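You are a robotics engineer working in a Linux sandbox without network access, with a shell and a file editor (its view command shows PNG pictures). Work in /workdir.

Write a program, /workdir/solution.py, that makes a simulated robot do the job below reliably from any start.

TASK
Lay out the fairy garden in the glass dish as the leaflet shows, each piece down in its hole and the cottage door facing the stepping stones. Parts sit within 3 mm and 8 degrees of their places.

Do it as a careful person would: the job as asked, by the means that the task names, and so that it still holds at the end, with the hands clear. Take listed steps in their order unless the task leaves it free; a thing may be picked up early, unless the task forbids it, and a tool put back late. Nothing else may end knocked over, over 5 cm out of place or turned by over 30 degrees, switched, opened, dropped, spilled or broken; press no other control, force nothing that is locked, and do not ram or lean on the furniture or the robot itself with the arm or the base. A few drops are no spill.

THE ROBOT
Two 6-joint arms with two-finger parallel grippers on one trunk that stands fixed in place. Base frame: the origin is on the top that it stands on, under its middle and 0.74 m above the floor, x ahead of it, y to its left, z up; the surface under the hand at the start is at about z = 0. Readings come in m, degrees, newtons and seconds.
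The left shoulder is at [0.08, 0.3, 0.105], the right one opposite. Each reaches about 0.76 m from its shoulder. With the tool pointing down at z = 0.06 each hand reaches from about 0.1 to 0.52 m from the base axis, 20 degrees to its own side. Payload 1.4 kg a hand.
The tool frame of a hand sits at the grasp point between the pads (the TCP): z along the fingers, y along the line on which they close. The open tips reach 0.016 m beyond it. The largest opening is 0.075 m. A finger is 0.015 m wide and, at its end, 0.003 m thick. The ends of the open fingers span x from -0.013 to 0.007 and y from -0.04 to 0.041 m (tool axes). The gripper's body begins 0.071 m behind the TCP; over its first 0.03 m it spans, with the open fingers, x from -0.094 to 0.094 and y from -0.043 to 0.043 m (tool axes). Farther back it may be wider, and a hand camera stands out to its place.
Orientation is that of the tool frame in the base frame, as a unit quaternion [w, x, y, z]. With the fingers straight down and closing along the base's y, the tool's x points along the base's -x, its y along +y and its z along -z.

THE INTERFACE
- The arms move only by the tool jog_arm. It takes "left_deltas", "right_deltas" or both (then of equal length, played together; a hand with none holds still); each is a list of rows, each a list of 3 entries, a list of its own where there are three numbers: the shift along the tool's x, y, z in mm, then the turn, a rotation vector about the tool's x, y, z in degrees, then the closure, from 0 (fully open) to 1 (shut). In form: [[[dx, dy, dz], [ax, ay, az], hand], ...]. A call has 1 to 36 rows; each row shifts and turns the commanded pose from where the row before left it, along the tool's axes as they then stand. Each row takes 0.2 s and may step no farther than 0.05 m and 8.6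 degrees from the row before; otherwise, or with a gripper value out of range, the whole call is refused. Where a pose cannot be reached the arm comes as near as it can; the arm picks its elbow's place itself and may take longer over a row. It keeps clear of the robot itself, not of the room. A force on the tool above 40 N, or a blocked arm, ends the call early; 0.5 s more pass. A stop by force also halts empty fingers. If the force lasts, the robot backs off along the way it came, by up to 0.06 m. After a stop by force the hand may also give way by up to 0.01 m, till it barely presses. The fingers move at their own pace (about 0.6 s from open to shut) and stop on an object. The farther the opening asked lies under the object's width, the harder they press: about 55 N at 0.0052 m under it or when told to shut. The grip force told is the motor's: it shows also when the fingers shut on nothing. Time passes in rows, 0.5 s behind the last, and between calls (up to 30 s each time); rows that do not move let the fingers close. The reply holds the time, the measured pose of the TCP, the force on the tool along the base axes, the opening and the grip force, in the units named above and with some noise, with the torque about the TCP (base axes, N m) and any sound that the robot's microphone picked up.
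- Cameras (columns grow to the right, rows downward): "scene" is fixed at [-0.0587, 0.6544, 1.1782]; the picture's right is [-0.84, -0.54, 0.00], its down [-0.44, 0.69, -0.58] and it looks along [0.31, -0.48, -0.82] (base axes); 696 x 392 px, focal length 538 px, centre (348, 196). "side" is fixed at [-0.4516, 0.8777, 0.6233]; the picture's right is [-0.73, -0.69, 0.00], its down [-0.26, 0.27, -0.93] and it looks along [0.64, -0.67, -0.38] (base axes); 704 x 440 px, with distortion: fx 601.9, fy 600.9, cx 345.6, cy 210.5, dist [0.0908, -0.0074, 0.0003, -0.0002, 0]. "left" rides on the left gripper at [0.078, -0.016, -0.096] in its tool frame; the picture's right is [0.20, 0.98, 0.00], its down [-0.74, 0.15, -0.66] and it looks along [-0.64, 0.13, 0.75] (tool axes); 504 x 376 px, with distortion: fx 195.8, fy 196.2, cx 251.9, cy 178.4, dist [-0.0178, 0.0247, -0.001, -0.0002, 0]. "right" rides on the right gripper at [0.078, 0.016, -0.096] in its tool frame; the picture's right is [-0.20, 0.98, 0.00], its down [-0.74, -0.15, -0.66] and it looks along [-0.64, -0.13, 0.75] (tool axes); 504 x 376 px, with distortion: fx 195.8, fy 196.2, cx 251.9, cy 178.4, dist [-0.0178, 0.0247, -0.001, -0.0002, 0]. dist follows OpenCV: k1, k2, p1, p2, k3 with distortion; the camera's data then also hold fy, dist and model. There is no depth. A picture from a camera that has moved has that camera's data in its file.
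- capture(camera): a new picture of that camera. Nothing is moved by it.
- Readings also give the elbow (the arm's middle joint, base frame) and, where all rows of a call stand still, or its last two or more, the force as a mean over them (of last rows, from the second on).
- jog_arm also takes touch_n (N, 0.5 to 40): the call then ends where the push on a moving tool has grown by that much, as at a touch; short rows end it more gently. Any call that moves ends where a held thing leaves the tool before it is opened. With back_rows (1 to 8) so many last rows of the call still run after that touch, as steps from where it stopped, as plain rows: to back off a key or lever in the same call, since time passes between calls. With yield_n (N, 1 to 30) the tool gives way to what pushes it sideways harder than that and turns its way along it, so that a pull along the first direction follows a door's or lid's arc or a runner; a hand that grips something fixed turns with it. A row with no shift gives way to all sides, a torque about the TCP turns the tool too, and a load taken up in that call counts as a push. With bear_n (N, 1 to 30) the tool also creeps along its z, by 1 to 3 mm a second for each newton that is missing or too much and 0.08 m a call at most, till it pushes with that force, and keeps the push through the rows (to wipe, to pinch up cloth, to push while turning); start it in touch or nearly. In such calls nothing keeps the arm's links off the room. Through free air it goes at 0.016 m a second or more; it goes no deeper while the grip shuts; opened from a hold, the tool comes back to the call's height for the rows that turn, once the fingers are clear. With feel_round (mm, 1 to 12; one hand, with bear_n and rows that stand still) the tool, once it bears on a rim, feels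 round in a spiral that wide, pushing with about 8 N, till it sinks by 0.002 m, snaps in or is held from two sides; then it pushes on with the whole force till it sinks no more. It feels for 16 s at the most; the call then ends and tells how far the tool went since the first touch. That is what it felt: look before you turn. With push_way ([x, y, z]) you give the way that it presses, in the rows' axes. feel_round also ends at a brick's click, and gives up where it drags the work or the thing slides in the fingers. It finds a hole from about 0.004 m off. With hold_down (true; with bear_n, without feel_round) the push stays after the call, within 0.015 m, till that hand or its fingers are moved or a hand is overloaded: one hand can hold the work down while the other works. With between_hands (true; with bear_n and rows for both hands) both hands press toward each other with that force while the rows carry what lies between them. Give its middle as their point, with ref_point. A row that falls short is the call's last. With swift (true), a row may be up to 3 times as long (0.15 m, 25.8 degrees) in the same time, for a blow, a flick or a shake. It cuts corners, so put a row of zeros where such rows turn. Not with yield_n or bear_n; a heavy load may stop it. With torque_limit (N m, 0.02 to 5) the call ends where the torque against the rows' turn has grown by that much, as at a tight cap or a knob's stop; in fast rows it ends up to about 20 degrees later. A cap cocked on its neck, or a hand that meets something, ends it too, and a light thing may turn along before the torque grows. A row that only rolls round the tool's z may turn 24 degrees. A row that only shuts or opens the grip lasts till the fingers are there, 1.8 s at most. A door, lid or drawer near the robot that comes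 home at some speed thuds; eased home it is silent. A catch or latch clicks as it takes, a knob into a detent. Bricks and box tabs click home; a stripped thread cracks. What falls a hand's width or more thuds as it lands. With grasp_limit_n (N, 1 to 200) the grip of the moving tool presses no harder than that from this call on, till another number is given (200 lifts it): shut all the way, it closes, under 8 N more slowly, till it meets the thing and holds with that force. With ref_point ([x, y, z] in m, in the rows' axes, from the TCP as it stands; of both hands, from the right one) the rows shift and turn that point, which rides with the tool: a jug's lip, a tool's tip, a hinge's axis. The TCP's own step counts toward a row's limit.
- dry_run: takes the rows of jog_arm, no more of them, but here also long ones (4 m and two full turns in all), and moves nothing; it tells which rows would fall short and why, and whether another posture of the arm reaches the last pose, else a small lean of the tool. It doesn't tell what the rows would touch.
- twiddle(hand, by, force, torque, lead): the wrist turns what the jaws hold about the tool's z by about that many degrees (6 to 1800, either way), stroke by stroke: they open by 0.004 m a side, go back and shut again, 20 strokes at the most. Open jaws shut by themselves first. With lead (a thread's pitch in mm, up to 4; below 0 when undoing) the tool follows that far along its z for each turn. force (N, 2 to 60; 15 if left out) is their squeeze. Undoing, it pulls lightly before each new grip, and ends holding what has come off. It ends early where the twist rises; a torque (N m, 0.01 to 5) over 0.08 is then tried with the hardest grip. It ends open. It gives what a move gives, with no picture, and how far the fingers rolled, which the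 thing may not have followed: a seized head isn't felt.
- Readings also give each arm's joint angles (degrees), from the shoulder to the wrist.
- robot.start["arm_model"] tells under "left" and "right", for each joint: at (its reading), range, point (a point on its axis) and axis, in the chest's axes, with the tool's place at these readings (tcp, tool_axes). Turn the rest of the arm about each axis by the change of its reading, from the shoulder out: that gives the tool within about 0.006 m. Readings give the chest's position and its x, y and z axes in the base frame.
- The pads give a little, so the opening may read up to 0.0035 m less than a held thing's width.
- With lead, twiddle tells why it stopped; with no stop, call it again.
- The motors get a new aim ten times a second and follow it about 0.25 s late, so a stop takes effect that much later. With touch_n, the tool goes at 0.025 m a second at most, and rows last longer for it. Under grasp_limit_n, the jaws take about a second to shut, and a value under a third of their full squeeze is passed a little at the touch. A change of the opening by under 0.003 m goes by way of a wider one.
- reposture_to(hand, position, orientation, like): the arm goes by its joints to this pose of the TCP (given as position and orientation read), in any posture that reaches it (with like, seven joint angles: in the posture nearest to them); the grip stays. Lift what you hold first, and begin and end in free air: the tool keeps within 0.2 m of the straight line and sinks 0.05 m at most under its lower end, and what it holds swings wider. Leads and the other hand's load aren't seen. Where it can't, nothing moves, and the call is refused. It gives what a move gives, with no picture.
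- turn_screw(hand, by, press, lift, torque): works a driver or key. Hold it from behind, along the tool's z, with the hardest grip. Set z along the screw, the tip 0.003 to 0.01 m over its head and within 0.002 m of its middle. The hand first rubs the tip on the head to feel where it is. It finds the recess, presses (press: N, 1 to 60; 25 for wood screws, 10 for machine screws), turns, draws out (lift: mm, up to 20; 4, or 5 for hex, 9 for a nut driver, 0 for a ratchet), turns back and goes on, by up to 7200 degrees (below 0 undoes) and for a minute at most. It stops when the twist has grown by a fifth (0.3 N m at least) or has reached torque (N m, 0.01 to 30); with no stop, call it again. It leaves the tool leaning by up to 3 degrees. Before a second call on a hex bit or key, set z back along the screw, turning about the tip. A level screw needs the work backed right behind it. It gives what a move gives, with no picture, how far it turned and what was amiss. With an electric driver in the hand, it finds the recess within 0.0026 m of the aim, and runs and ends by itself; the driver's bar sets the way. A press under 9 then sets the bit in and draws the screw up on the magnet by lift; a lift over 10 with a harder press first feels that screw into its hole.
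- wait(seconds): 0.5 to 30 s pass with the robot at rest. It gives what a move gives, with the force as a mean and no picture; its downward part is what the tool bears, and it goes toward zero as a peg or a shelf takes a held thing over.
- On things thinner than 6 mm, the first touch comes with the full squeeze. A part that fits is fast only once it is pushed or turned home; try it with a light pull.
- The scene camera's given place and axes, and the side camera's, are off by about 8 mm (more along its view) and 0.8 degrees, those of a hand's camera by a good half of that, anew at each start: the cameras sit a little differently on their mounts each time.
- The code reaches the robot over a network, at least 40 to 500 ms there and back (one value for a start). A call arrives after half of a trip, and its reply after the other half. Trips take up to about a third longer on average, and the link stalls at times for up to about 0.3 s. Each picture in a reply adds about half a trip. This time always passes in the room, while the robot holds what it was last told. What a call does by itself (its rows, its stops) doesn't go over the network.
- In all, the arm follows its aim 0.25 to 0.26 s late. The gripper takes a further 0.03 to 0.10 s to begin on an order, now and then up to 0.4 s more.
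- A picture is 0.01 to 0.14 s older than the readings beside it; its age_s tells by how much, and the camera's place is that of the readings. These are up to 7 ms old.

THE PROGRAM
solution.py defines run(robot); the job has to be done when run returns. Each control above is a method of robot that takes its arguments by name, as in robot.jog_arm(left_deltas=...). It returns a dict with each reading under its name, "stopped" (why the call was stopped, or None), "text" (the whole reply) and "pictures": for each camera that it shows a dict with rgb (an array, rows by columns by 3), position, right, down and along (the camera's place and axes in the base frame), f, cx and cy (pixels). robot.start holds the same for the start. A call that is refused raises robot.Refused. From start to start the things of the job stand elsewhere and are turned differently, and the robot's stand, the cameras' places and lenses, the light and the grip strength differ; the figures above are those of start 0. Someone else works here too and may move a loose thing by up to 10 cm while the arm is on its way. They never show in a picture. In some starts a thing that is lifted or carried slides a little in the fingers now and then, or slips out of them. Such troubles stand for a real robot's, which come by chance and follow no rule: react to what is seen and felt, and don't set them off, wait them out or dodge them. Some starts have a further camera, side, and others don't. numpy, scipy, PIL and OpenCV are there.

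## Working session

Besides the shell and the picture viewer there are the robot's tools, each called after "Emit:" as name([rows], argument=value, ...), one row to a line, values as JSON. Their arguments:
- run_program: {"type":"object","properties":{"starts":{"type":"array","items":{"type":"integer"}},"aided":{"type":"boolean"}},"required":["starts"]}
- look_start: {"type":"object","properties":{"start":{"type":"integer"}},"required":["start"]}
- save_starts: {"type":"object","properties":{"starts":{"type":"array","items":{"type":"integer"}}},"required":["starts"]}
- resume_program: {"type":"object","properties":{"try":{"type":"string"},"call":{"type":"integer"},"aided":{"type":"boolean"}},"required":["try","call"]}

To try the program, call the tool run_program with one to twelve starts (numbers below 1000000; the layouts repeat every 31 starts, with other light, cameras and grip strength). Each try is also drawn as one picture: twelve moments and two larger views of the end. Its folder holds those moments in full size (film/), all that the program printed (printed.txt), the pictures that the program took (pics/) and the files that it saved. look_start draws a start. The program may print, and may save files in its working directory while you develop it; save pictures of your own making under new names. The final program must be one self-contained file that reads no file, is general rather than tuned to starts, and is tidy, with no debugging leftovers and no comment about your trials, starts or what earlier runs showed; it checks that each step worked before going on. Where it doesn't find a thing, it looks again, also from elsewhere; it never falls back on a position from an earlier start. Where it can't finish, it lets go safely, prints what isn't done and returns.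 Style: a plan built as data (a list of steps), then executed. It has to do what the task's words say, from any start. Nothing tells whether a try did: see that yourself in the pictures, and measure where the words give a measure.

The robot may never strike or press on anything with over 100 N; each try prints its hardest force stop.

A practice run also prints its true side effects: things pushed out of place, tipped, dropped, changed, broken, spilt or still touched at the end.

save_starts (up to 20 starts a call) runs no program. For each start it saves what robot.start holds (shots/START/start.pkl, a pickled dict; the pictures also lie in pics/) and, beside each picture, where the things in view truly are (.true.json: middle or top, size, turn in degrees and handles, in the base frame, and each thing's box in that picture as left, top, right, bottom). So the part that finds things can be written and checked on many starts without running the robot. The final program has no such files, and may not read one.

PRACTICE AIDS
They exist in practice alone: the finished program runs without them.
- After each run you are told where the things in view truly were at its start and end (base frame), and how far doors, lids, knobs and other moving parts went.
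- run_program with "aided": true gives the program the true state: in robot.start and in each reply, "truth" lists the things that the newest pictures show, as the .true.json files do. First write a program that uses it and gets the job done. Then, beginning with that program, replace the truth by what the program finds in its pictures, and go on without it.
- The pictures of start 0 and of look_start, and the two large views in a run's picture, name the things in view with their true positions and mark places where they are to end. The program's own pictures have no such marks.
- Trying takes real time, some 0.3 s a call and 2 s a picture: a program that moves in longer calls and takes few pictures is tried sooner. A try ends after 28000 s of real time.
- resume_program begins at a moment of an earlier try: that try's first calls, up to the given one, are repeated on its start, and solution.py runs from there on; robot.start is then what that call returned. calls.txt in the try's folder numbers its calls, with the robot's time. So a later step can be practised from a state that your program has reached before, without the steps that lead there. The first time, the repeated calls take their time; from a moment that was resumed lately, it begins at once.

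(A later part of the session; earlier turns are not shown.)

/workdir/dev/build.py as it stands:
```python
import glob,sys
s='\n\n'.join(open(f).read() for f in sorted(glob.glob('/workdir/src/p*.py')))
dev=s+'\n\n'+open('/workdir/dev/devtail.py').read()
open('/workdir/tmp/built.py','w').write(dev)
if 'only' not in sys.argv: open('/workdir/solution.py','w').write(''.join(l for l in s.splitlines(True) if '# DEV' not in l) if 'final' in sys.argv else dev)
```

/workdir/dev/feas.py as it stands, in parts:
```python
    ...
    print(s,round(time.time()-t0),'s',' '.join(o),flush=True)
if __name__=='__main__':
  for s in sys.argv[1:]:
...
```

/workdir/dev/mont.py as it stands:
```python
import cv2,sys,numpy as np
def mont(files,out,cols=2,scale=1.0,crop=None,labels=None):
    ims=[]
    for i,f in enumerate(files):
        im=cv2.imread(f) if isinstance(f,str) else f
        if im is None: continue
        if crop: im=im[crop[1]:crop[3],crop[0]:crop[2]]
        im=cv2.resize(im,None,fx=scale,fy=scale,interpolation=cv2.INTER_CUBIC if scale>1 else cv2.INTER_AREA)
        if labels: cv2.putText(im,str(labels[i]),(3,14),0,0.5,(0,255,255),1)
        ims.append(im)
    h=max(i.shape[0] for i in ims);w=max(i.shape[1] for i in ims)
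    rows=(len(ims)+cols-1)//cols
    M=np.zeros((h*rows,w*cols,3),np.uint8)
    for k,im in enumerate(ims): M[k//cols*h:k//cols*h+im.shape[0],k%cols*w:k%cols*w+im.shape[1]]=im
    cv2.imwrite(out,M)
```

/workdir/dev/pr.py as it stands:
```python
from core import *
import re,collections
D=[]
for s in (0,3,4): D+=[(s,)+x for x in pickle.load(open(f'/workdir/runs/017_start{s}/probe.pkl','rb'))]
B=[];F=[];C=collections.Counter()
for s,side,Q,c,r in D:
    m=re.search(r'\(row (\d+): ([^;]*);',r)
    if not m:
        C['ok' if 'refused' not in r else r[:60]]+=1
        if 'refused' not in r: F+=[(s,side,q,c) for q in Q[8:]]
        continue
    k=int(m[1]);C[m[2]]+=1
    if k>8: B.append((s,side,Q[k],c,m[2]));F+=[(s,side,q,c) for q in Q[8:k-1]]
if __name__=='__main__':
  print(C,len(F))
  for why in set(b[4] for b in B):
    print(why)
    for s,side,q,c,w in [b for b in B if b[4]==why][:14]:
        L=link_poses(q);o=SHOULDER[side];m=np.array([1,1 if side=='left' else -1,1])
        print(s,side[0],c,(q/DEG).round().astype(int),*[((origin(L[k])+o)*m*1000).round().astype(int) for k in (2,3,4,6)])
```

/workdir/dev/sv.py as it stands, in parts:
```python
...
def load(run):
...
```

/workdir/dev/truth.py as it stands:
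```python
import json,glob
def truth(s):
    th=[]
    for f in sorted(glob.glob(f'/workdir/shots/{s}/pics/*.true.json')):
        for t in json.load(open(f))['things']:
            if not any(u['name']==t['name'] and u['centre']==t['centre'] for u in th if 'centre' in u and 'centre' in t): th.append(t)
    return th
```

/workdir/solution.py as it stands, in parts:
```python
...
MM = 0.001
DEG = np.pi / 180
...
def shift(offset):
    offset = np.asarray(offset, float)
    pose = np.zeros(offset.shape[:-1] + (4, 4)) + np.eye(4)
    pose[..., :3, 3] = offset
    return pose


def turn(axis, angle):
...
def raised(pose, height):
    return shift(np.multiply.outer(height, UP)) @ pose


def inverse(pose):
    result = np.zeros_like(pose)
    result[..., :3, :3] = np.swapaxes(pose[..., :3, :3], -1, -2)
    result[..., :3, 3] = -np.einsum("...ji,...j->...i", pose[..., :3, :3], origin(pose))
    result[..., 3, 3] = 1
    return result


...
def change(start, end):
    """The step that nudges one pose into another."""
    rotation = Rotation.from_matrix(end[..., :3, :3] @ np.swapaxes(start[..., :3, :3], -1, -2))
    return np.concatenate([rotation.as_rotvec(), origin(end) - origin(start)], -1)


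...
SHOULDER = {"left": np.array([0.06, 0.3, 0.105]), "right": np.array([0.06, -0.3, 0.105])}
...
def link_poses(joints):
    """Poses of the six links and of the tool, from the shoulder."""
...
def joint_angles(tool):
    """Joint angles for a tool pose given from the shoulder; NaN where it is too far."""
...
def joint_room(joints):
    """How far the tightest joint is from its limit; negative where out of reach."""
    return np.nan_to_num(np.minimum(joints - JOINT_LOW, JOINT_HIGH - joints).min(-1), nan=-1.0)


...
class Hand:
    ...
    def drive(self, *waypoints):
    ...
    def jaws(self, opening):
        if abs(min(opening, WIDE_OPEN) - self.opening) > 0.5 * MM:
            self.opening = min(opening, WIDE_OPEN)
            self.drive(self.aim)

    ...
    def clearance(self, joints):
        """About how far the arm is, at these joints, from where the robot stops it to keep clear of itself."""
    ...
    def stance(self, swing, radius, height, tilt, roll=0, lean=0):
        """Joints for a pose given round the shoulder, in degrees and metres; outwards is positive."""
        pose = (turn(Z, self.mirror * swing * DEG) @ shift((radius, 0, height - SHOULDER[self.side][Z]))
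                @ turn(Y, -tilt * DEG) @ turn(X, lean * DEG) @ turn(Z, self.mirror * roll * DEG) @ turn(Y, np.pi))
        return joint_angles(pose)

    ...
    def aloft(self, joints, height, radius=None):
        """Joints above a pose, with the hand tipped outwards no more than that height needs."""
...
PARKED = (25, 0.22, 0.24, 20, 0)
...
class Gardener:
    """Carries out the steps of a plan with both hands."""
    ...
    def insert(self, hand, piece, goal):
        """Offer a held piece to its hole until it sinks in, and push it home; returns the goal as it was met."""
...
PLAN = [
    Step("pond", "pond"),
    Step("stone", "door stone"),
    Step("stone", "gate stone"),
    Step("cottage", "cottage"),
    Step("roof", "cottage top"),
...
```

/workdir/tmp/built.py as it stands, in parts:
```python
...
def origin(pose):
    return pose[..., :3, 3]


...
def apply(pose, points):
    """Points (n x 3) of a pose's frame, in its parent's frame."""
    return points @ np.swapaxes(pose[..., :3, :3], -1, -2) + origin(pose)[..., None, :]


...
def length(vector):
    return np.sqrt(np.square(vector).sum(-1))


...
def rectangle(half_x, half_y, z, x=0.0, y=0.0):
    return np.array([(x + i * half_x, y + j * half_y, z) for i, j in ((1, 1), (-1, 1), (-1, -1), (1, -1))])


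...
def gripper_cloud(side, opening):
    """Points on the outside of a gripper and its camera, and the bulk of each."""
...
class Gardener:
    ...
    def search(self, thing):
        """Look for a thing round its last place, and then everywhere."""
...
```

```bash
cd /workdir; dev/lg 018_start4 100 260 '^$' 230 | head -70
```

```text
100 verify 0.93 True [0.4 0.1 0 0.3 -0.5 -0.3] | err [-0.3 0.6 -0.7] tilt 0/0 foot 044
100 ROUTE stone left cost 2.6 tilt 0 width 24 gate stone [-15.9 37.9 77.8 66.1 0.9 -103.5]
103 sight stone 0.76 [0 0 0 0.1 0.1 -0.0] | err [0.5 -0.7 -0.5] tilt 0/0 foot 0
104 hover 0 [2.5 -0.2 2.1] [-0.2 -0.4 0.1]
105 sight stone 0.75 [0 0 0 0 -0.1 -0.0] | err [0.5 -0.8 -0.5] tilt 0/0 foot 0
106 hover 0 [-0.2 -0.5 -0.8] [0.1 -0.1 -0.1]
108 down [0.1 0.2 -0.1 -0.8 0 -0.6] | err [0.5 -0.8 -0.5] tilt 0/0 foot 0
110 held 22.40 [0 -0.2 0 -0.7 0 0.8] | err [-0.9 -0.8 -0.5] tilt 0/0 foot 0
114 watch [69.6 79.6] [-0.4 -1.5 0 -0.4 0.2 0.2] | err [0.6 1.2 -0.4] tilt 1/1 foot 08
115 hover 0 [-1.7 0.9 -0.8] [0.2 0 0.2]
116 watch [68.7 75.5] [-0.3 -0.5 0 -0.2 0 0.2] | err [0.1 0.7 -0.8] tilt 1/2 foot 057
117 hover 0 [0.5 -0.7 1.2] [-0.1 0 -0.2]
119 landed 0 6.5 of 6.0 [0 0.3 -0.2 0 -0.4 0.5] [2.6 -1.4 10.0] | err [-0.1 1.2 -0.9] tilt 0/2 foot 044
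123 verify 0.91 True [0.2 0 0 -0.4 -0.5 -0.3] | err [-0.6 1.1 -0.7] tilt 0/0 foot 044
126 verify 0.91 True [0.4 0.1 0 -0.4 -0.4 -0.2] | err [-0.6 1.1 -0.7] tilt 0/0 foot 044
126 ROUTE cottage left cost 2.1 tilt 15 width 36 cottage [-56.7 -2.8 132.7 67.1 -0.4 3.1]
129 sight cottage 0.85 [0 0 0.1 -0.1 0 -0.0] | err [-0.2 -0.2 0.1] tilt 0/0 foot 0
129 facing 0.95 1.00
131 hover 0 [0.2 0 -0.5] [-0.1 0.1 -0.0]
132 sight cottage 0.82 [0 0 0 0 -0.1 -0.0] | err [-0.2 -0.2 0.1] tilt 0/0 foot 0
132 facing 0.94 0.96
136 hover 1 [-0.2 0.3 -0.7] [0 -0.4 0.1]
137 STOPPED None ["left hand out of reach, approached as far as the arm can: row 1 (row 1: the arm would meet the robot's body; short by 004 m and 0 degrees)"] [-0.5 1.2 1.2 -2.3 -1.0 -0.6] 53.40 [128.6 194.8 44.9] [0.6 0.5 1.0]
Setback: the left hand stopped short (out of reach).
138 ROUTE cottage left cost 5.2 tilt 0 width 44 cottage [-72.8 -31.6 147.2 66.3 1.1 76.9]
139 DRY left hand would fall short: row 3, 4, 5, 6, 7, 8, 9, 10, 11, 12 (row 3: the arm would meet the robot's body; short by 006 m and 8.0 degrees; another posture of the arm reaches the last pose)
143 sight cottage 0.80 [0 0 0 0 -0.3 -0.0] | err [-0.2 -0.5 0] tilt 0/0 foot 0
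143 facing 0.92 0.91
144 DRY left hand would fall short: row 4, 5 (row 4: the arm would meet the robot's body; short by 005 m and 1.0 degrees; no clear posture reaches the last pose from here; it does with the tool turned by [26.0, 15.0, 0] degrees ab
Setback: the left hand would come too near the robot.
144 ROUTE cottage left cost 8.1 tilt 15 width 36 cottage [-56.6 -2.7 132.7 67.0 -0.4 3.1]
147 sight cottage 0.86 [0 0 0.1 0.1 0.1 -0.0] | err [-0.1 -0.4 0] tilt 0/0 foot 0
147 facing 0.95 1.00
149 hover 0 [-1.2 2.3 1.7] [-0.3 0 -0.1]
150 sight cottage 0.85 [0 0 0 0 0 -0.0] | err [-0.2 -0.4 0] tilt 0/0 foot 0
150 facing 0.97 0.95
152 hover 0 [-0.4 -0.1 0] [0.2 0.2 0]
153 STOPPED None ["left hand out of reach, approached as far as the arm can: row 1 (row 1: the arm would meet the robot's body; short by 005 m and 0 degrees)"] [-0.3 1.2 1.5 -2.3 -0.6 -0.3] 53.40 [128.9 195.1 46.7] [0.4 0.5 0.3]
Setback: the left hand stopped short (out of reach).
154 ROUTE cottage left cost 9.5 tilt 5 width 44 None [-29.8 -24.2 144.9 64.2 5.2 -60.0]
157 sight cottage 0.75 [0 0 0 0 0 -0.0] | err [-0.1 -0.4 0] tilt 0/0 foot 0
157 facing 0.82 0.43
159 STOPPED None ["left hand out of reach, approached as far as the arm can: row 3 (row 3: the arm would meet the robot's body; short by 005 m and 1.0 degrees)"] [-1.4 2.1 3.4 -4.8 -0.8 -1.2] 61.40 [127.9 199.0 75.0] [0.3 -0.7 1.5
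Setback: the left hand stopped short (out of reach).
160 ROUTE cottage left cost 11.2 tilt 0 width 44 cottage [-72.8 -31.5 147.2 66.1 1.1 76.9]
164 sight cottage 0.79 [0 0 0 0 -0.1 -0.0] | err [-0.1 -0.5 0] tilt 0/0 foot 0
164 facing 0.91 0.91
165 DRY left hand would fall short: row 4, 5 (row 4: the arm would meet the robot's body; short by 006 m and 1.0 degrees; no clear posture reaches the last pose from here; it does with the tool turned by [26.0, 15.0, 0] degrees ab
Setback: the left hand would come too near the robot.
165 ROUTE cottage right cost 12.1 tilt 25 width 36 None [81.1 42.6 65.0 48.0 -15.4 -36.0]
170 sight cottage 0.78 [0 0 0 -0.1 -0.1 -0.0] | err [-0.3 -0.6 0] tilt 0/0 foot 0
170 facing 0.98 1.00
171 DRY right hand would fall short: row 4, 5 (row 4: the arm would meet the robot's body; short by 006 m and 1.0 degrees; no clear posture reaches the last pose from here)
Setback: the right hand would come too near the robot.
171 ROUTE cottage left cost 14.1 tilt 15 width 36 cottage [-56.6 -2.7 132.7 67.0 -0.3 2.9]
176 sight cottage 0.85 [0 0 0 0 0 -0.0] | err [-0.3 -0.7 0] tilt 0/0 foot 0
176 facing 0.95 0.99
178 hover 0 [-1.2 1.1 0.9] [-0.1 -0.1 0.2]
179 sight cottage 0.85 [0 0 0 0 0 0] | err [-0.3 -0.7 0] tilt 0/0 foot 0
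179 facing 0.97 0.98
181 hover 0 [0.6 0 1.3] [-0.1 0.1 0]
182 STOPPED None ["left hand out of reach, approached as far as the arm can: row 1 (row 1: the arm would meet the robot's body; short by 003 m and 0 degrees)"] [-0.1 0.6 1.1 -1.5 -0.6 -0.2] 53.40 [128.0 194.7 44.7] [-0.1 0.8 1.3]
Setback: the left hand stopped short (out of reach).
183 ROUTE cottage left cost 15.5 tilt 5 width 44 None [-29.8 -24.3 145.0 64.2 5.2 -60.1]
186 sight cottage 0.76 [0 0 0 0 0.1 0] | err [-0.2 -0.6 0] tilt 0/0 foot 0
186 facing 0.83 0.48
187 DRY left hand would fall short: row 3 (row 3: the arm would meet the robot's body; short by 003 m and 0 degrees; another posture of the arm reaches the last pose)
Setback: the left hand would come too near the robot.
187 ROUTE cottage left cost 17.2 tilt 0 width 44 cottage [-72.9 -31.4 147.2 66.1 1.1 76.7]
191 sight cottage 0.77 [0 0 0 0 0 -0.0] | err [-0.2 -0.6 0] tilt 0/0 foot 0
```

```bash
cd /workdir; python -c "
import cv2
a=cv2.imread('start0/pics/000_scene.png');b=cv2.imread('start0/pics/000_side.png')
import numpy as np
a=cv2.resize(a,(1044,588),interpolation=cv2.INTER_CUBIC);b=cv2.resize(b,(1044,652),interpolation=cv2.INTER_CUBIC)
cv2.imwrite('tmp/a.png',np.vstack([a,b]))"; cd dev; cat core.py; cat ../runs/017_start0/used.py 2>/dev/null | tail -5; ls ../runs/017_start0; ls ../tmp | head -50; python pr.py | head -3
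```

```text
import sys,pickle,time;sys.path.insert(0,'/workdir/dev')
log=lambda *a:None
import glob
for f in [g.split('/')[-1][:-3] for g in sorted(glob.glob('/workdir/src/p*.py'))]: exec(compile(open(f'/workdir/src/{f}.py').read(),f'/workdir/src/{f}.py','exec'))
from mont import mont
np.set_printoptions(precision=2,suppress=True,linewidth=170)
def camT(p):
    u,_,v=np.linalg.svd(np.array([p['right'],p['down'],p['along']]).T);T=shift(p['position']);T[:3,:3]=u@v;return T
def mount(h):
    R=np.array([[0.2022,-0.73864,-0.64306],[0.97934,0.15254,0.13272],[0,-0.65661,0.75423]]);T=shift([.0781,-.016,-.0967]);u,_,v=np.linalg.svd(R);T[:3,:3]=u@v
    return T if h=='left' else np.diag([1,-1,1,1.])@T@np.diag([-1,1,1,1.])
def overlay(pic,items,h=45,k=4,centre=None,text=''):
    c=pic.project(apply(items[0][1],items[0][0].centre[None]) if centre is None else centre[None])[0].round()
    im=cv2.resize(cv2.getRectSubPix(pic.rgb,(2*h+1,2*h+1),tuple(c))[...,::-1],None,fx=k,fy=k,interpolation=cv2.INTER_CUBIC)
    for it in items:
        for u in pic.outline(it[0],it[1],it[2] if len(it)>2 else [])[0].pixel:
            v=((u-c+h+.5)*k).astype(int)
            if (v>=0).all() and (v<len(im)).all(): im[v[1],v[0]]=(255,255,0);im[v[1]-1,v[0]]=(255,0,255)
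    if pic.joints is not None: im=im[::-1,::-1].copy()
    cv2.putText(im,text,(3,12),0,.42,(0,255,255),1);return im
calls.txt
film
film.png
pics
printed.txt
probe.pkl
solution.py
D.pkl
H.pkl
M.pkl
V.pkl
V2.pkl
a.png
b.png
built.py
c.png
ck_011_start3_121.pkl
ck_011_start3_218.pkl
ck_011_start3_727.pkl
ds_016_start0.pkl
ds_016_start2.pkl
ds_016_start3.pkl
ds_016_start4.pkl
ds_016_start5.pkl
ds_016_start7.pkl
ds_018_start19.pkl
ds_018_start2.pkl
ds_018_start22.pkl
ds_018_start26.pkl
ds_018_start3.pkl
ds_018_start30.pkl
ds_018_start4.pkl
ds_018_start5.pkl
f0.txt
f1.txt
ser.pkl
src_old
Counter({'ok': 579, "the arm would meet the robot's body": 190, 'the arm would meet the other arm': 11}) 20145
the arm would meet the robot's body
0 l 0.0 [-81 -38 141  53  -8 -10] [ 38 440 314] [ 77 191 315] [ 82 162 247] [101 139  78]
```

View /workdir/tmp/a.png

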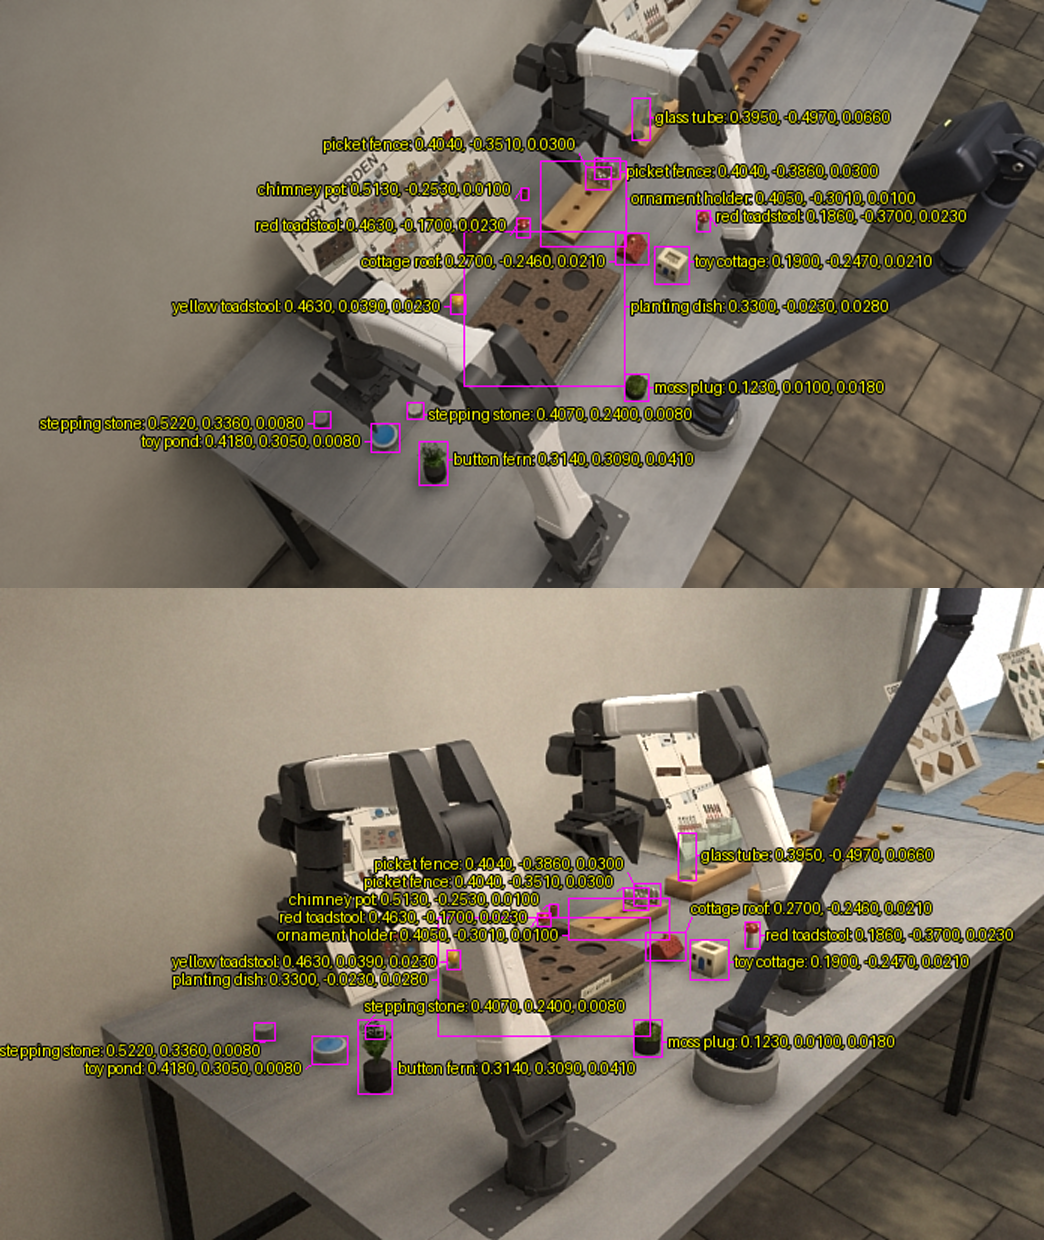

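```bash
cd /workdir; tail -32 runs/017_start0/solution.py; python - <<'E'
import sys;sys.path.insert(0,'dev')
from truth import truth
import numpy as np
o=[]
for s in range(31):
    for t in truth(s):
        if 'centre' in t:
            c=np.array(t['centre']);
            if c[0]<0.175: o.append((round(c[0],3),round(c[1],3),s,t['name']))
for x in sorted(o): print(x)
E
```

```text
        if all(map(gardener.done, PLAN)):
            break
    gardener.park()
    for step in PLAN:
        if not gardener.done(step):
            print(f"Not done: the {step.piece} is not in its place ({step.seat}).")



import pickle,re
def log(*a): pass
def run(robot):
    g=Gardener(robot,PLAN)
    for h in g.hands: h.drive(h.aloft(h.joints,0.17),h.stance(*PARKED))
    rng=np.random.default_rng(int(abs(robot.start['left_position'][0])*1e5));out=[]
    for h in g.hands:
        n=0
        while n<130:
            p=np.array([rng.uniform(-.02,.3),rng.uniform(-.45,.5)*h.mirror,rng.uniform(.015,.2)])
            T=shift(p)@turn(Z,rng.uniform(0,7))@turn(Y,rng.uniform(0,1)**2*.9)@turn(Z,rng.uniform(0,7))@turn(Y,np.pi)
            q=joint_angles(shift(-SHOULDER[h.side])@T)
            if not joint_room(q)>2*DEG: continue
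            v=np.array([.3,p[1]*.7+.1*h.mirror,.1])+rng.normal(size=3)*(.04,.05,.03)
            V=T.copy();V[:3,3]=v;m=joint_angles(shift(-SHOULDER[h.side])@V)
            if not joint_room(m)>2*DEG: continue
            m[5]=q[5]
            Q=np.vstack([np.linspace(h.aim,m,8),np.linspace(m,q,29)[1:]])
            P=link_poses(Q)[-1];st=change(np.eye(4),inverse(P[:-1])@P[1:]);c=float(rng.choice([0,.5,1]))
            try: r=robot.dry_run(**{h.side+'_deltas':[[(x[3:]/MM).tolist(),(x[:3]/DEG).tolist(),c] for x in st]})['text']
            except robot.Refused as e: r='refused '+str(e)
            out.append((h.side,Q,c,r));n+=1
    pickle.dump(out,open('probe.pkl','wb'))
(np.float64(0.033), np.float64(-0.12), 5, 'cottage roof')
(np.float64(0.05), np.float64(-0.086), 26, 'red toadstool')
(np.float64(0.054), np.float64(-0.094), 28, 'chimney pot')
(np.float64(0.055), np.float64(0.134), 8, 'moss plug')
(np.float64(0.058), np.float64(0.617), 23, 'moss plug')
(np.float64(0.072), np.float64(-0.083), 21, 'red toadstool')
(np.float64(0.072), np.float64(0.169), 17, 'toy pond')
(np.float64(0.079), np.float64(-0.091), 2, 'cottage roof')
(np.float64(0.081), np.float64(-0.072), 19, 'cottage roof')
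(np.float64(0.082), np.float64(0.071), 21, 'stepping stone')
(np.float64(0.089), np.float64(-0.141), 13, 'cottage roof')
(np.float64(0.091), np.float64(0.582), 24, 'toy pond')
(np.float64(0.096), np.float64(-0.062), 18, 'stepping stone')
(np.float64(0.101), np.float64(-0.469), 9, 'toy cottage')
(np.float64(0.108), np.float64(-0.37), 5, 'chimney pot')
(np.float64(0.109), np.float64(0.081), 17, 'toy cottage')
(np.float64(0.11), np.float64(-0.09), 22, 'cottage roof')
(np.float64(0.11), np.float64(-0.005), 29, 'yellow toadstool')
(np.float64(0.111), np.float64(-0.177), 6, 'red toadstool')
(np.float64(0.114), np.float64(-0.136), 10, 'cottage roof')
(np.float64(0.114), np.float64(0.474), 26, 'button fern')
(np.float64(0.115), np.float64(0.158), 5, 'toy cottage')
(np.float64(0.116), np.float64(0.147), 13, 'stepping stone')
(np.float64(0.118), np.float64(-0.002), 21, 'chimney pot')
(np.float64(0.118), np.float64(0.173), 30, 'button fern')
(np.float64(0.121), np.float64(0.143), 19, 'stepping stone')
(np.float64(0.123), np.float64(0.01), 0, 'moss plug')
(np.float64(0.123), np.float64(0.112), 15, 'toy pond')
(np.float64(0.124), np.float64(0.193), 1, 'red toadstool')
(np.float64(0.128), np.float64(0.197), 4, 'toy cottage')
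(np.float64(0.131), np.float64(0.536), 1, 'planting dish')
(np.float64(0.134), np.float64(0.459), 29, 'toy pond')
(np.float64(0.136), np.float64(-0.006), 11, 'red toadstool')
(np.float64(0.136), np.float64(0.025), 12, 'moss plug')
(np.float64(0.136), np.float64(0.213), 24, 'yellow toadstool')
(np.float64(0.137), np.float64(0.469), 11, 'button fern')
(np.float64(0.138), np.float64(-0.033), 25, 'chimney pot')
(np.float64(0.139), np.float64(0.224), 9, 'toy pond')
(np.float64(0.14), np.float64(-0.369), 27, 'toy cottage')
(np.float64(0.14), np.float64(0.061), 19, 'chimney pot')
(np.float64(0.14), np.float64(0.15), 28, 'moss plug')
(np.float64(0.141), np.float64(0.22), 25, 'toy pond')
(np.float64(0.142), np.float64(-0.092), 16, 'toy cottage')
(np.float64(0.144), np.float64(0.206), 14, 'moss plug')
(np.float64(0.144), np.float64(0.385), 4, 'moss plug')
(np.float64(0.145), np.float64(0.127), 24, 'toy cottage')
(np.float64(0.146), np.float64(0.119), 29, 'chimney pot')
(np.float64(0.148), np.float64(0.225), 23, 'red toadstool')
(np.float64(0.148), np.float64(0.336), 5, 'stepping stone')
(np.float64(0.149), np.float64(0.407), 22, 'button fern')
(np.float64(0.15), np.float64(0.199), 10, 'stepping stone')
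(np.float64(0.151), np.float64(-0.422), 16, 'chimney pot')
(np.float64(0.151), np.float64(0.162), 9, 'stepping stone')
(np.float64(0.152), np.float64(-0.112), 13, 'red toadstool')
(np.float64(0.152), np.float64(0.397), 29, 'stepping stone')
(np.float64(0.155), np.float64(0.061), 6, 'toy cottage')
(np.float64(0.155), np.float64(0.318), 3, 'moss plug')
(np.float64(0.156), np.float64(0.453), 5, 'moss plug')
(np.float64(0.157), np.float64(0.031), 14, 'cottage roof')
(np.float64(0.158), np.float64(0.188), 12, 'toy pond')
(np.float64(0.16), np.float64(-0.302), 15, 'red toadstool')
(np.float64(0.16), np.float64(0.093), 4, 'stepping stone')
(np.float64(0.16), np.float64(0.345), 30, 'button fern')
(np.float64(0.161), np.float64(-0.027), 1, 'chimney pot')
(np.float64(0.161), np.float64(0.156), 11, 'cottage roof')
(np.float64(0.165), np.float64(0.03), 25, 'stepping stone')
(np.float64(0.166), np.float64(0.375), 19, 'moss plug')
(np.float64(0.168), np.float64(-0.224), 12, 'toy cottage')
(np.float64(0.172), np.float64(-0.124), 5, 'red toadstool')
(np.float64(0.172), np.float64(0.268), 8, 'button fern')
(np.float64(0.173), np.float64(-0.238), 28, 'cottage roof')
(np.float64(0.173), np.float64(0.027), 30, 'stepping stone')
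(np.float64(0.173), np.float64(0.701), 23, 'stepping stone')
(np.float64(0.174), np.float64(0.385), 6, 'moss plug')
```

```bash
cd /workdir; python dev/build.py final; cat >> solution.py <<'E'


import pickle,re
def log(*a): pass
def run(robot):
    g=Gardener(robot,PLAN)
    for h in g.hands: h.drive(h.aloft(h.joints,0.17),h.stance(*PARKED))
    rng=np.random.default_rng(int(abs(robot.start['left_position'][0])*1e5));out=[]
    for h in g.hands:
        n=0
        while n<330:
            p=np.array([rng.uniform(.03,.17),rng.choice([rng.uniform(.1,.5),rng.uniform(-.25,.15)],p=[.7,.3])*h.mirror,.008])
            T=shift(p)@turn(Z,rng.uniform(0,7))@turn(Y,rng.uniform(0,1)**1.5*.7)@turn(Z,rng.uniform(0,7))@turn(Y,np.pi)
            Q=joint_angles(shift(-SHOULDER[h.side])@raised(T,np.linspace(.075,0,26)))
            if not joint_room(Q).min()>2*DEG or h.clearance(Q[:1])[0]<-.01 or h.clearance(Q).min()>.06: continue
            V=raised(T,.09);V[0,3]=.25;m=joint_angles(shift(-SHOULDER[h.side])@V)
            if not np.isfinite(m).all(): continue
            m[5]=Q[0,5]
            if not joint_room(m)>2*DEG: continue
            Q=np.vstack([np.linspace(h.aim,m,7)[:-1],np.linspace(m,Q[0],6)[:-1],Q])
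            P=link_poses(Q)[-1];st=change(np.eye(4),inverse(P[:-1])@P[1:]);c=float(rng.choice([0,.5,1]))
            try: r=robot.dry_run(**{h.side+'_deltas':[[(x[3:]/MM).tolist(),(x[:3]/DEG).tolist(),c] for x in st]})['text']
            except robot.Refused as e: r='refused '+str(e)
            out.append((h.side,Q,(c,h.width),r));n+=1
            if n in (110,220): h.jaws(.04 if n==110 else 0.002)
    pickle.dump(out,open('probe.pkl','wb'))
    pickle.dump(robot.start['arm_model'],open('model.pkl','wb'))
E
```

```text
(no output)
```

Emit:
run_program(starts=[4,5], aided=true)

```text
start 4: the program ran to its end; ended at 166 s after 666 calls; force stops 0; side effects: none; picture: runs/019_start4/film.png
truly, at the start (base frame, m): planting dish middle [0.32, 0.141, 0.028], turned -87.0 degrees; stepping stone middle [0.46, 0.136, 0.008], turned -126.0 degrees; stepping stone middle [0.16, 0.093, 0.008], turned -14.0 degrees; toy pond middle [0.307, 0.447, 0.008], turned 130.0 degrees; moss plug middle [0.144, 0.385, 0.018], turned -44.0 degrees; toy cottage middle [0.128, 0.197, 0.021], turned 118.0 degrees; button fern middle [0.419, 0.341, 0.041], turned -2.0 degrees; button fern middle [0.496, 0.563, 0.041], turned 145.0 degrees; red toadstool middle [0.538, -0.189, 0.023], turned 166.0 degrees; red toadstool middle [0.278, -0.204, 0.023], turned 55.0 degrees; yellow toadstool middle [0.23, -0.253, 0.023], turned 167.0 degrees; picket fence middle [0.376, -0.223, 0.03], turned 1.0 degrees; picket fence middle [0.376, -0.258, 0.03], turned 1.0 degrees; cottage roof middle [0.226, -0.131, 0.021], turned -9.0 degrees; chimney pot middle [0.215, -0.032, 0.01], turned 32.0 degrees; ornament holder middle [0.375, -0.173, 0.01], turned -89.0 degrees
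truly, at the end (base frame, m): planting dish middle [0.32, 0.141, 0.028], turned -87.0 degrees; stepping stone middle [0.46, 0.136, 0.008], turned -126.0 degrees; stepping stone middle [0.16, 0.093, 0.008], turned -14.0 degrees; toy pond middle [0.307, 0.447, 0.008], turned 130.0 degrees; moss plug middle [0.144, 0.385, 0.018], turned -44.0 degrees; toy cottage middle [0.128, 0.197, 0.021], turned 118.0 degrees; button fern middle [0.419, 0.341, 0.041], turned -2.0 degrees; button fern middle [0.496, 0.563, 0.041], turned 145.0 degrees; red toadstool middle [0.538, -0.189, 0.023], turned 166.0 degrees; red toadstool middle [0.278, -0.204, 0.023], turned 55.0 degrees; yellow toadstool middle [0.23, -0.253, 0.023], turned 167.0 degrees; picket fence middle [0.376, -0.223, 0.03], turned 1.0 degrees; picket fence middle [0.376, -0.258, 0.03], turned 1.0 degrees; cottage roof middle [0.226, -0.131, 0.021], turned -9.0 degrees; chimney pot middle [0.215, -0.032, 0.01], turned 32.0 degrees; oak upright middle [0.265, -0.435, 0.064], turned -90.0 degrees

start 5: the program ran to its end; ended at 133 s after 666 calls; force stops 0; side effects: none; picture: runs/019_start5/film.png
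truly, at the start (base frame, m): planting dish middle [0.255, 0.1, 0.028], turned -90.0 degrees; stepping stone middle [0.148, 0.336, 0.008], turned -147.0 degrees; stepping stone middle [0.255, 0.44, 0.008], turned -58.0 degrees; toy pond middle [0.406, 0.207, 0.008], turned 178.0 degrees; moss plug middle [0.156, 0.453, 0.018], turned 169.0 degrees; toy cottage middle [0.115, 0.158, 0.021], turned 71.0 degrees; button fern middle [0.396, 0.112, 0.041], turned -63.0 degrees; button fern middle [0.347, 0.406, 0.041], turned -38.0 degrees; red toadstool middle [0.172, -0.124, 0.023], turned -51.0 degrees; red toadstool middle [0.186, -0.227, 0.023], turned 180.0 degrees; yellow toadstool middle [0.408, 0.04, 0.023], turned 110.0 degrees; picket fence middle [0.282, -0.227, 0.03], turned -30.0 degrees; picket fence middle [0.264, -0.257, 0.03], turned -30.0 degrees; cottage roof middle [0.033, -0.12, 0.021], turned -130.0 degrees; chimney pot middle [0.108, -0.37, 0.01], turned 49.0 degrees; glass tube middle [0.345, -0.397, 0.066], turned -90.0 degrees
truly, at the end (base frame, m): planting dish middle [0.255, 0.1, 0.028], turned -90.0 degrees; stepping stone middle [0.148, 0.336, 0.008], turned -147.0 degrees; stepping stone middle [0.255, 0.44, 0.008], turned -58.0 degrees; toy pond middle [0.406, 0.207, 0.008], turned 178.0 degrees; moss plug middle [0.156, 0.453, 0.018], turned 169.0 degrees; toy cottage middle [0.115, 0.158, 0.021], turned 71.0 degrees; button fern middle [0.396, 0.112, 0.041], turned -63.0 degrees; button fern middle [0.347, 0.406, 0.041], turned -38.0 degrees; red toadstool middle [0.172, -0.124, 0.023], turned -51.0 degrees; red toadstool middle [0.186, -0.227, 0.023], turned 180.0 degrees; yellow toadstool middle [0.408, 0.04, 0.023], turned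 110.0 degrees; picket fence middle [0.282, -0.227, 0.03], turned -30.0 degrees; picket fence middle [0.264, -0.257, 0.03], turned -30.0 degrees; cottage roof middle [0.033, -0.12, 0.021], turned -130.0 degrees; chimney pot middle [0.108, -0.37, 0.01], turned 49.0 degrees; glass tube middle [0.345, -0.397, 0.066], turned -90.0 degrees
```

```bash
cd /workdir; python dev/build.py; cat > dev/pb.py <<'E'
from core import *
import re,collections
D=[]
for s in (4,5): D+=[(s,)+x for x in pickle.load(open(f'/workdir/runs/019_start{s}/probe.pkl','rb'))]
for s in (0,3,4): D+=[(s,x[0],x[1],(x[2],.075),x[3]) for x in pickle.load(open(f'/workdir/runs/017_start{s}/probe.pkl','rb'))]
B=[];F=[];C=collections.Counter()
for s,side,Q,c,r in D:
    m=re.search(r'\(row (\d+): ([^;]*); short by ([\d.]+)',r)
    if not m:
        C['ok' if 'refused' not in r else r[:60]]+=1
        if 'refused' not in r: F+=[(s,side,q,c) for q in Q[8:]]
        continue
    k=int(m[1]);C[m[2],k>11]+=1
    if k>11 and 'body' in m[2]: B.append((s,side,Q[k],c,m[2],Q[k-1],float(m[3])));F+=[(s,side,q,c) for q in Q[8:k-1]]
if __name__=='__main__':
  print(C,len(F),collections.Counter(b[6] for b in B))
  # carve: the points that free poses covered
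  def cloud(i):
      return (apply(link_poses(i[2])[-1],gripper_cloud(i[1],round(i[3][1]*1000) if sys.argv[1]=='w' else 75 if sys.argv[1]=='o' else round(75*(1-i[3][0])))[0])+SHOULDER[i[1]])*(1,1 if i[1]=='left' else -1,1)
  P=np.vstack([cloud(i) for i in F])
  ims=[]
  for z0,z1 in ((-.01,.01),(.01,.03),(.03,.05),(.05,.07),(.07,.09),(.09,.11),(.11,.14),(.14,.18)):
      im=np.full((230,660,3),255,np.uint8);p=P[(P[:,2]>z0)&(P[:,2]<=z1)]
      u=(520-p[:,1]*1000).astype(int);v=(200-p[:,0]*1000).astype(int);ok=(u>=0)&(u<660)&(v>=0)&(v<230);im[v[ok],u[ok]]=(120,120,120)
      cv2.rectangle(im,(120,104),(320,176),(0,0,255),1);cv2.circle(im,(220,140),36,(0,0,255),1);cv2.circle(im,(520,200),45,(0,0,255),1);cv2.putText(im,str(z1),(3,222),0,.5,(255,0,0));ims.append(im)
  mont(ims,'/workdir/tmp/a.png',2)
E
cd dev; python pb.py w
```

```text
Counter({'ok': 1239, ("the arm would meet the robot's body", True): 656, ("the arm would meet the robot's body", False): 191, ('the arm would meet the other arm', True): 11, ('the arm would meet the other arm', False): 3}) 45435 Counter({0.004: 175, 0.003: 163, 0.005: 123, 0.006: 86, 0.007: 34, 0.008: 25, 0.009: 14, 0.012: 11, 0.01: 9, 0.011: 7, 0.013: 5, 0.014: 3, 0.015: 1})
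```

View /workdir/tmp/a.png

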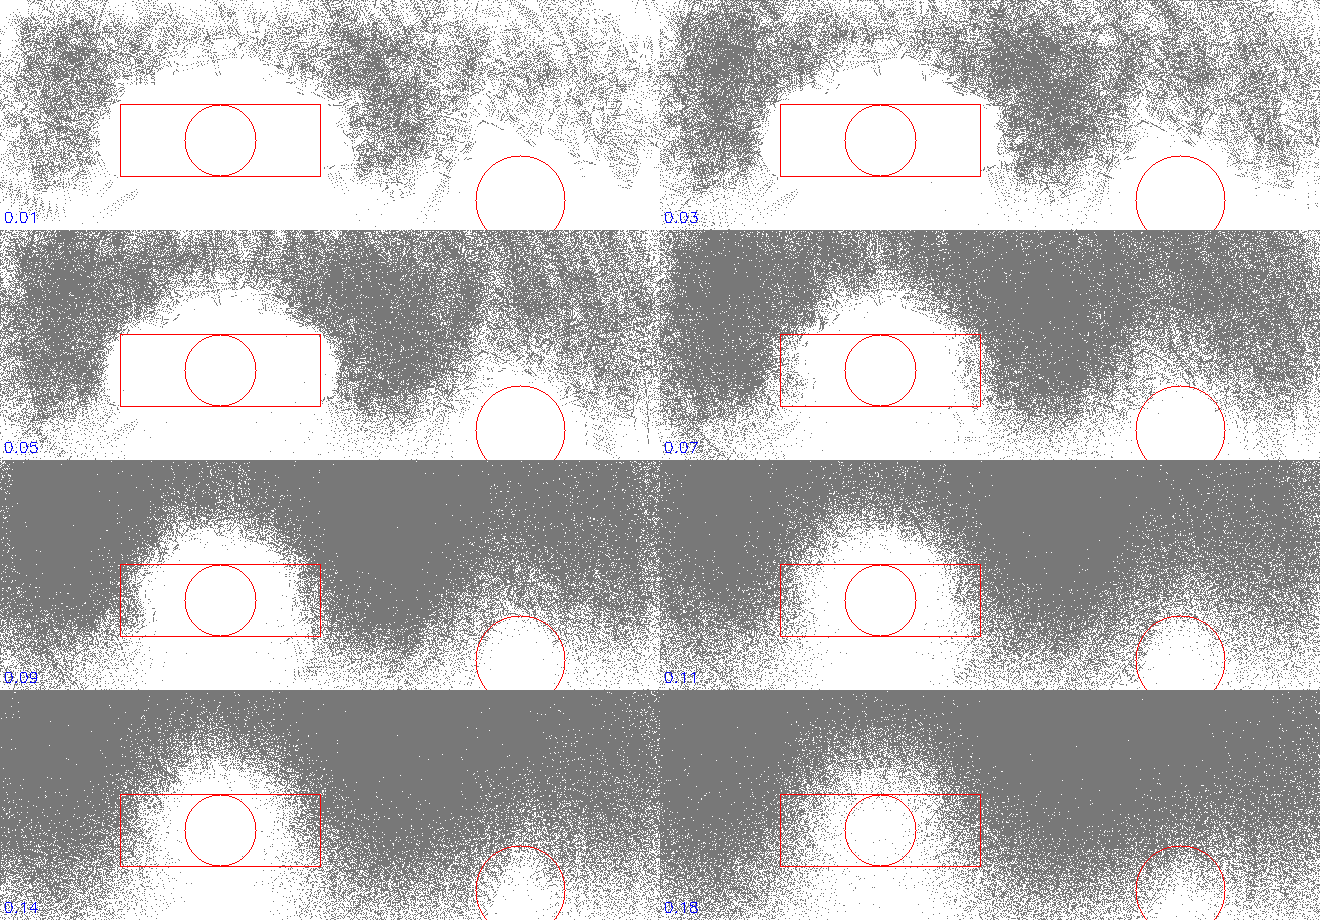

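```bash
cd /workdir/dev; cat > pb2.py <<'E'
from pb import *
from scipy.optimize import least_squares
def seg(p,a,b):
    ax=b-a;t=np.clip(((p-a)*ax).sum(-1)/(ax*ax).sum(-1),0,1);return length(p-a-t[...,None]*ax)
def clouds(items,mode):
    return np.array([(apply(link_poses(i[2])[-1],gripper_cloud(i[1],round(i[3][1]*1000) if mode=='w' else round(75*(1-i[3][0])) if mode=='c' else mode)[0])+SHOULDER[i[1]])*(1,1 if i[1]=='left' else -1,1) for i in items])
def tcp(i): return (origin(link_poses(i[2])[-1])+SHOULDER[i[1]])*(1,1 if i[1]=='left' else -1,1)
if __name__=='__main__':
  Bb=[b for b in B if tcp(b)[1]>.14];Ff=[f for f in F[::6] if tcp(f)[1]>.14 and tcp(f)[0]<.18 and tcp(f)[2]<.1];print(len(Bb),len(Ff))
  v=lambda *a:np.array(a)
  def clear(P,x):
    d=abs(P-(x[6],.3,0))-x[:3]
    return np.array([length(np.maximum(d,0))+np.minimum(d.max(-1),0)-x[3],seg(P,v(.06,.3,0),v(x[7],.3,x[4]))-x[5]])
  for mode in ('w','c',75,40):
    PB,PF=clouds(Bb,mode),clouds(Ff,mode)
    x0=np.array([.036,.1,.03,.02,.09,.06,.06,.06])
    def res(x): return np.r_[clear(PB,x).min((0,2))+.0015,np.minimum(clear(PF,x).min((0,2)),0),(x-x0)*.05]
    r=least_squares(res,x0,loss='soft_l1',f_scale=.002,max_nfev=15);x=r.x
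    c=clear(PB,x).min((0,2));print(mode,(x*1000).round(),r.cost,np.percentile(c,[0,5,25,50,75,95,100])*1000,(clear(PF,x).min((0,2))<-.003).mean())
E
time python pb2.py
```

```text
462 2568
w [ 42. 123.  68. -12. 113.  55.  63.  65.] 0.00296831780706584 [-20.41  -9.76  -2.97  -0.79   2.3    7.58  23.44] 0.019470404984423675
c [ 54. 144.  90. -34. 116.  53.  67.  66.] 0.007609129706537626 [-20.6  -11.88  -2.85   1.26   8.71  20.85  32.56] 0.047118380062305294
75 [ 50. 155. 113. -47. 120.  51.  81.  62.] 0.005402733550445161 [-19.65  -9.54  -2.42   1.4    6.89  15.26  34.21] 0.0190809968847352
40 [ 42. 138.  82. -26. 112.  55.  79.  66.] 0.006205318566084263 [-20.86 -12.12  -3.11   1.07   7.15  16.03  23.3 ] 0.03933021806853582
real	0m50.948s
user	0m45.520s
sys	0m2.876s
```

```bash
cd /workdir/dev; cat > pb3.py <<'E'
from pb2 import *
from scipy.spatial import cKDTree
Bb=[b for b in B if tcp(b)[1]>.14];Ff=[f for f in F[::3] if tcp(f)[1]>.14 and tcp(f)[0]<.18 and tcp(f)[2]<.1]
PB,PF=clouds(Bb,'w'),clouds(Ff,'w')
# blocked poses: points far from all freely covered points
A=np.vstack([clouds([f for f in F if tcp(f)[1]>.12 and tcp(f)[0]<.2 and tcp(f)[2]<.12],'w').reshape(-1,3)]);A[:,1]=.3+abs(A[:,1]-.3);A=A[(A[:,0]<.19)&(A[:,2]<.2)&(A[:,1]<.47)]
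# min x of covered points over (y,z)
print('   y',*['%4d'%y for y in range(0,150,10)])
for z in range(140,-10,-10):
    row=[]
    for y in range(0,150,10):
        p=A[(abs(A[:,2]*1000-z)<3)&(abs(A[:,1]*1000-300-y)<3)];row.append('%4d'%(p[:,0].min()*1000-60) if len(p) else '    ')
    print('%4d'%z,*row)
E
time python pb3.py
```

```text
   y    0   10   20   30   40   50   60   70   80   90  100  110  120  130  140
 140   42   31  -26  -53  -54  -93 -134 -118 -152 -148 -135 -156 -141 -163 -164
 130   48   39  -26  -53  -54  -93  -83 -118 -133 -148 -142 -156 -141 -163 -164
 120   54   39   48  -53  -54  -63  -89  -91 -120 -148 -142 -156 -141 -145 -164
 110   54   47   48   46  -54  -81 -114  -93 -115 -148 -142 -156 -141 -136 -164
 100   54   50   57   52  -54  -81 -114  -90 -115 -148 -142 -142 -141 -132 -147
  90   54   50   57   52   39  -81  -92  -90 -115 -118 -142 -125 -141 -156 -152
  80   64   50   57   58   39  -81  -83  -86 -115 -118 -142 -119 -136 -132 -135
  70   64   57   63   59   39  -81  -83  -67 -115 -118 -142 -119 -136 -174 -170
  60   64   69   63   59   52  -81  -43  -67  -70 -118 -142 -115 -136 -132 -127
  50   64   72   66   66   52  -81   42  -67  -52  -63  -87 -111 -109 -115 -125
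  40   64   72   68   68   52  -81   50   49  -52  -63  -81 -110  -99 -105 -140
  30   64   72   73   70   52  -42   51   49  -52  -63  -68  -75  -93  -93 -124
  20   64   76   73   70   52  -42   51   55  -52  -63  -68  -75  -93  -93 -110
  10   64   76   73   70   68   63   66   56  -52  -61  -68  -75  -93  -93 -103
   0   64   76   73   71   75   73   66   56  -52  -57  -68  -73  -82  -93 -103
real	0m12.691s
user	0m11.318s
sys	0m0.362s
```

```bash
cd /workdir/dev; python - <<'E'
from pb import *
c=collections.Counter(re.sub(r'[-\d., ]+',' ',r)[:230] for s,side,Q,cc,r in D)
for k,v in c.most_common(): print(v,k)
E
```

```text
1239 every row is in reach
273 left hand would fall short: row (row : the arm would meet the robot's body; short by m and degrees; no clear posture reaches the last pose from here; it does with the tool turned by [ ] degrees about the base axes)
248 right hand would fall short: row (row : the arm would meet the robot's body; short by m and degrees; no clear posture reaches the last pose from here; it does with the tool turned by [ ] degrees about the base axes)
150 right hand would fall short: row (row : the arm would meet the robot's body; short by m and degrees; no clear posture reaches the last pose from here)
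142 left hand would fall short: row (row : the arm would meet the robot's body; short by m and degrees; no clear posture reaches the last pose from here)
20 right hand would fall short: row (row : the arm would meet the robot's body; short by m and degrees; another posture of the arm reaches the last pose)
14 left hand would fall short: row (row : the arm would meet the robot's body; short by m and degrees; another posture of the arm reaches the last pose)
6 right hand would fall short: row (row : the arm would meet the other arm; short by m and degrees; no clear posture reaches the last pose from here; it does with the tool turned by [ ] degrees about the base axes)
5 left hand would fall short: row (row : the arm would meet the other arm; short by m and degrees; no clear posture reaches the last pose from here)
2 left hand would fall short: row (row : the arm would meet the other arm; short by m and degrees; no clear posture reaches the last pose from here; it does with the tool turned by [ ] degrees about the base axes)
1 left hand would fall short: row (row : the arm would meet the other arm; short by m and degrees; another posture of the arm reaches the last pose)
```

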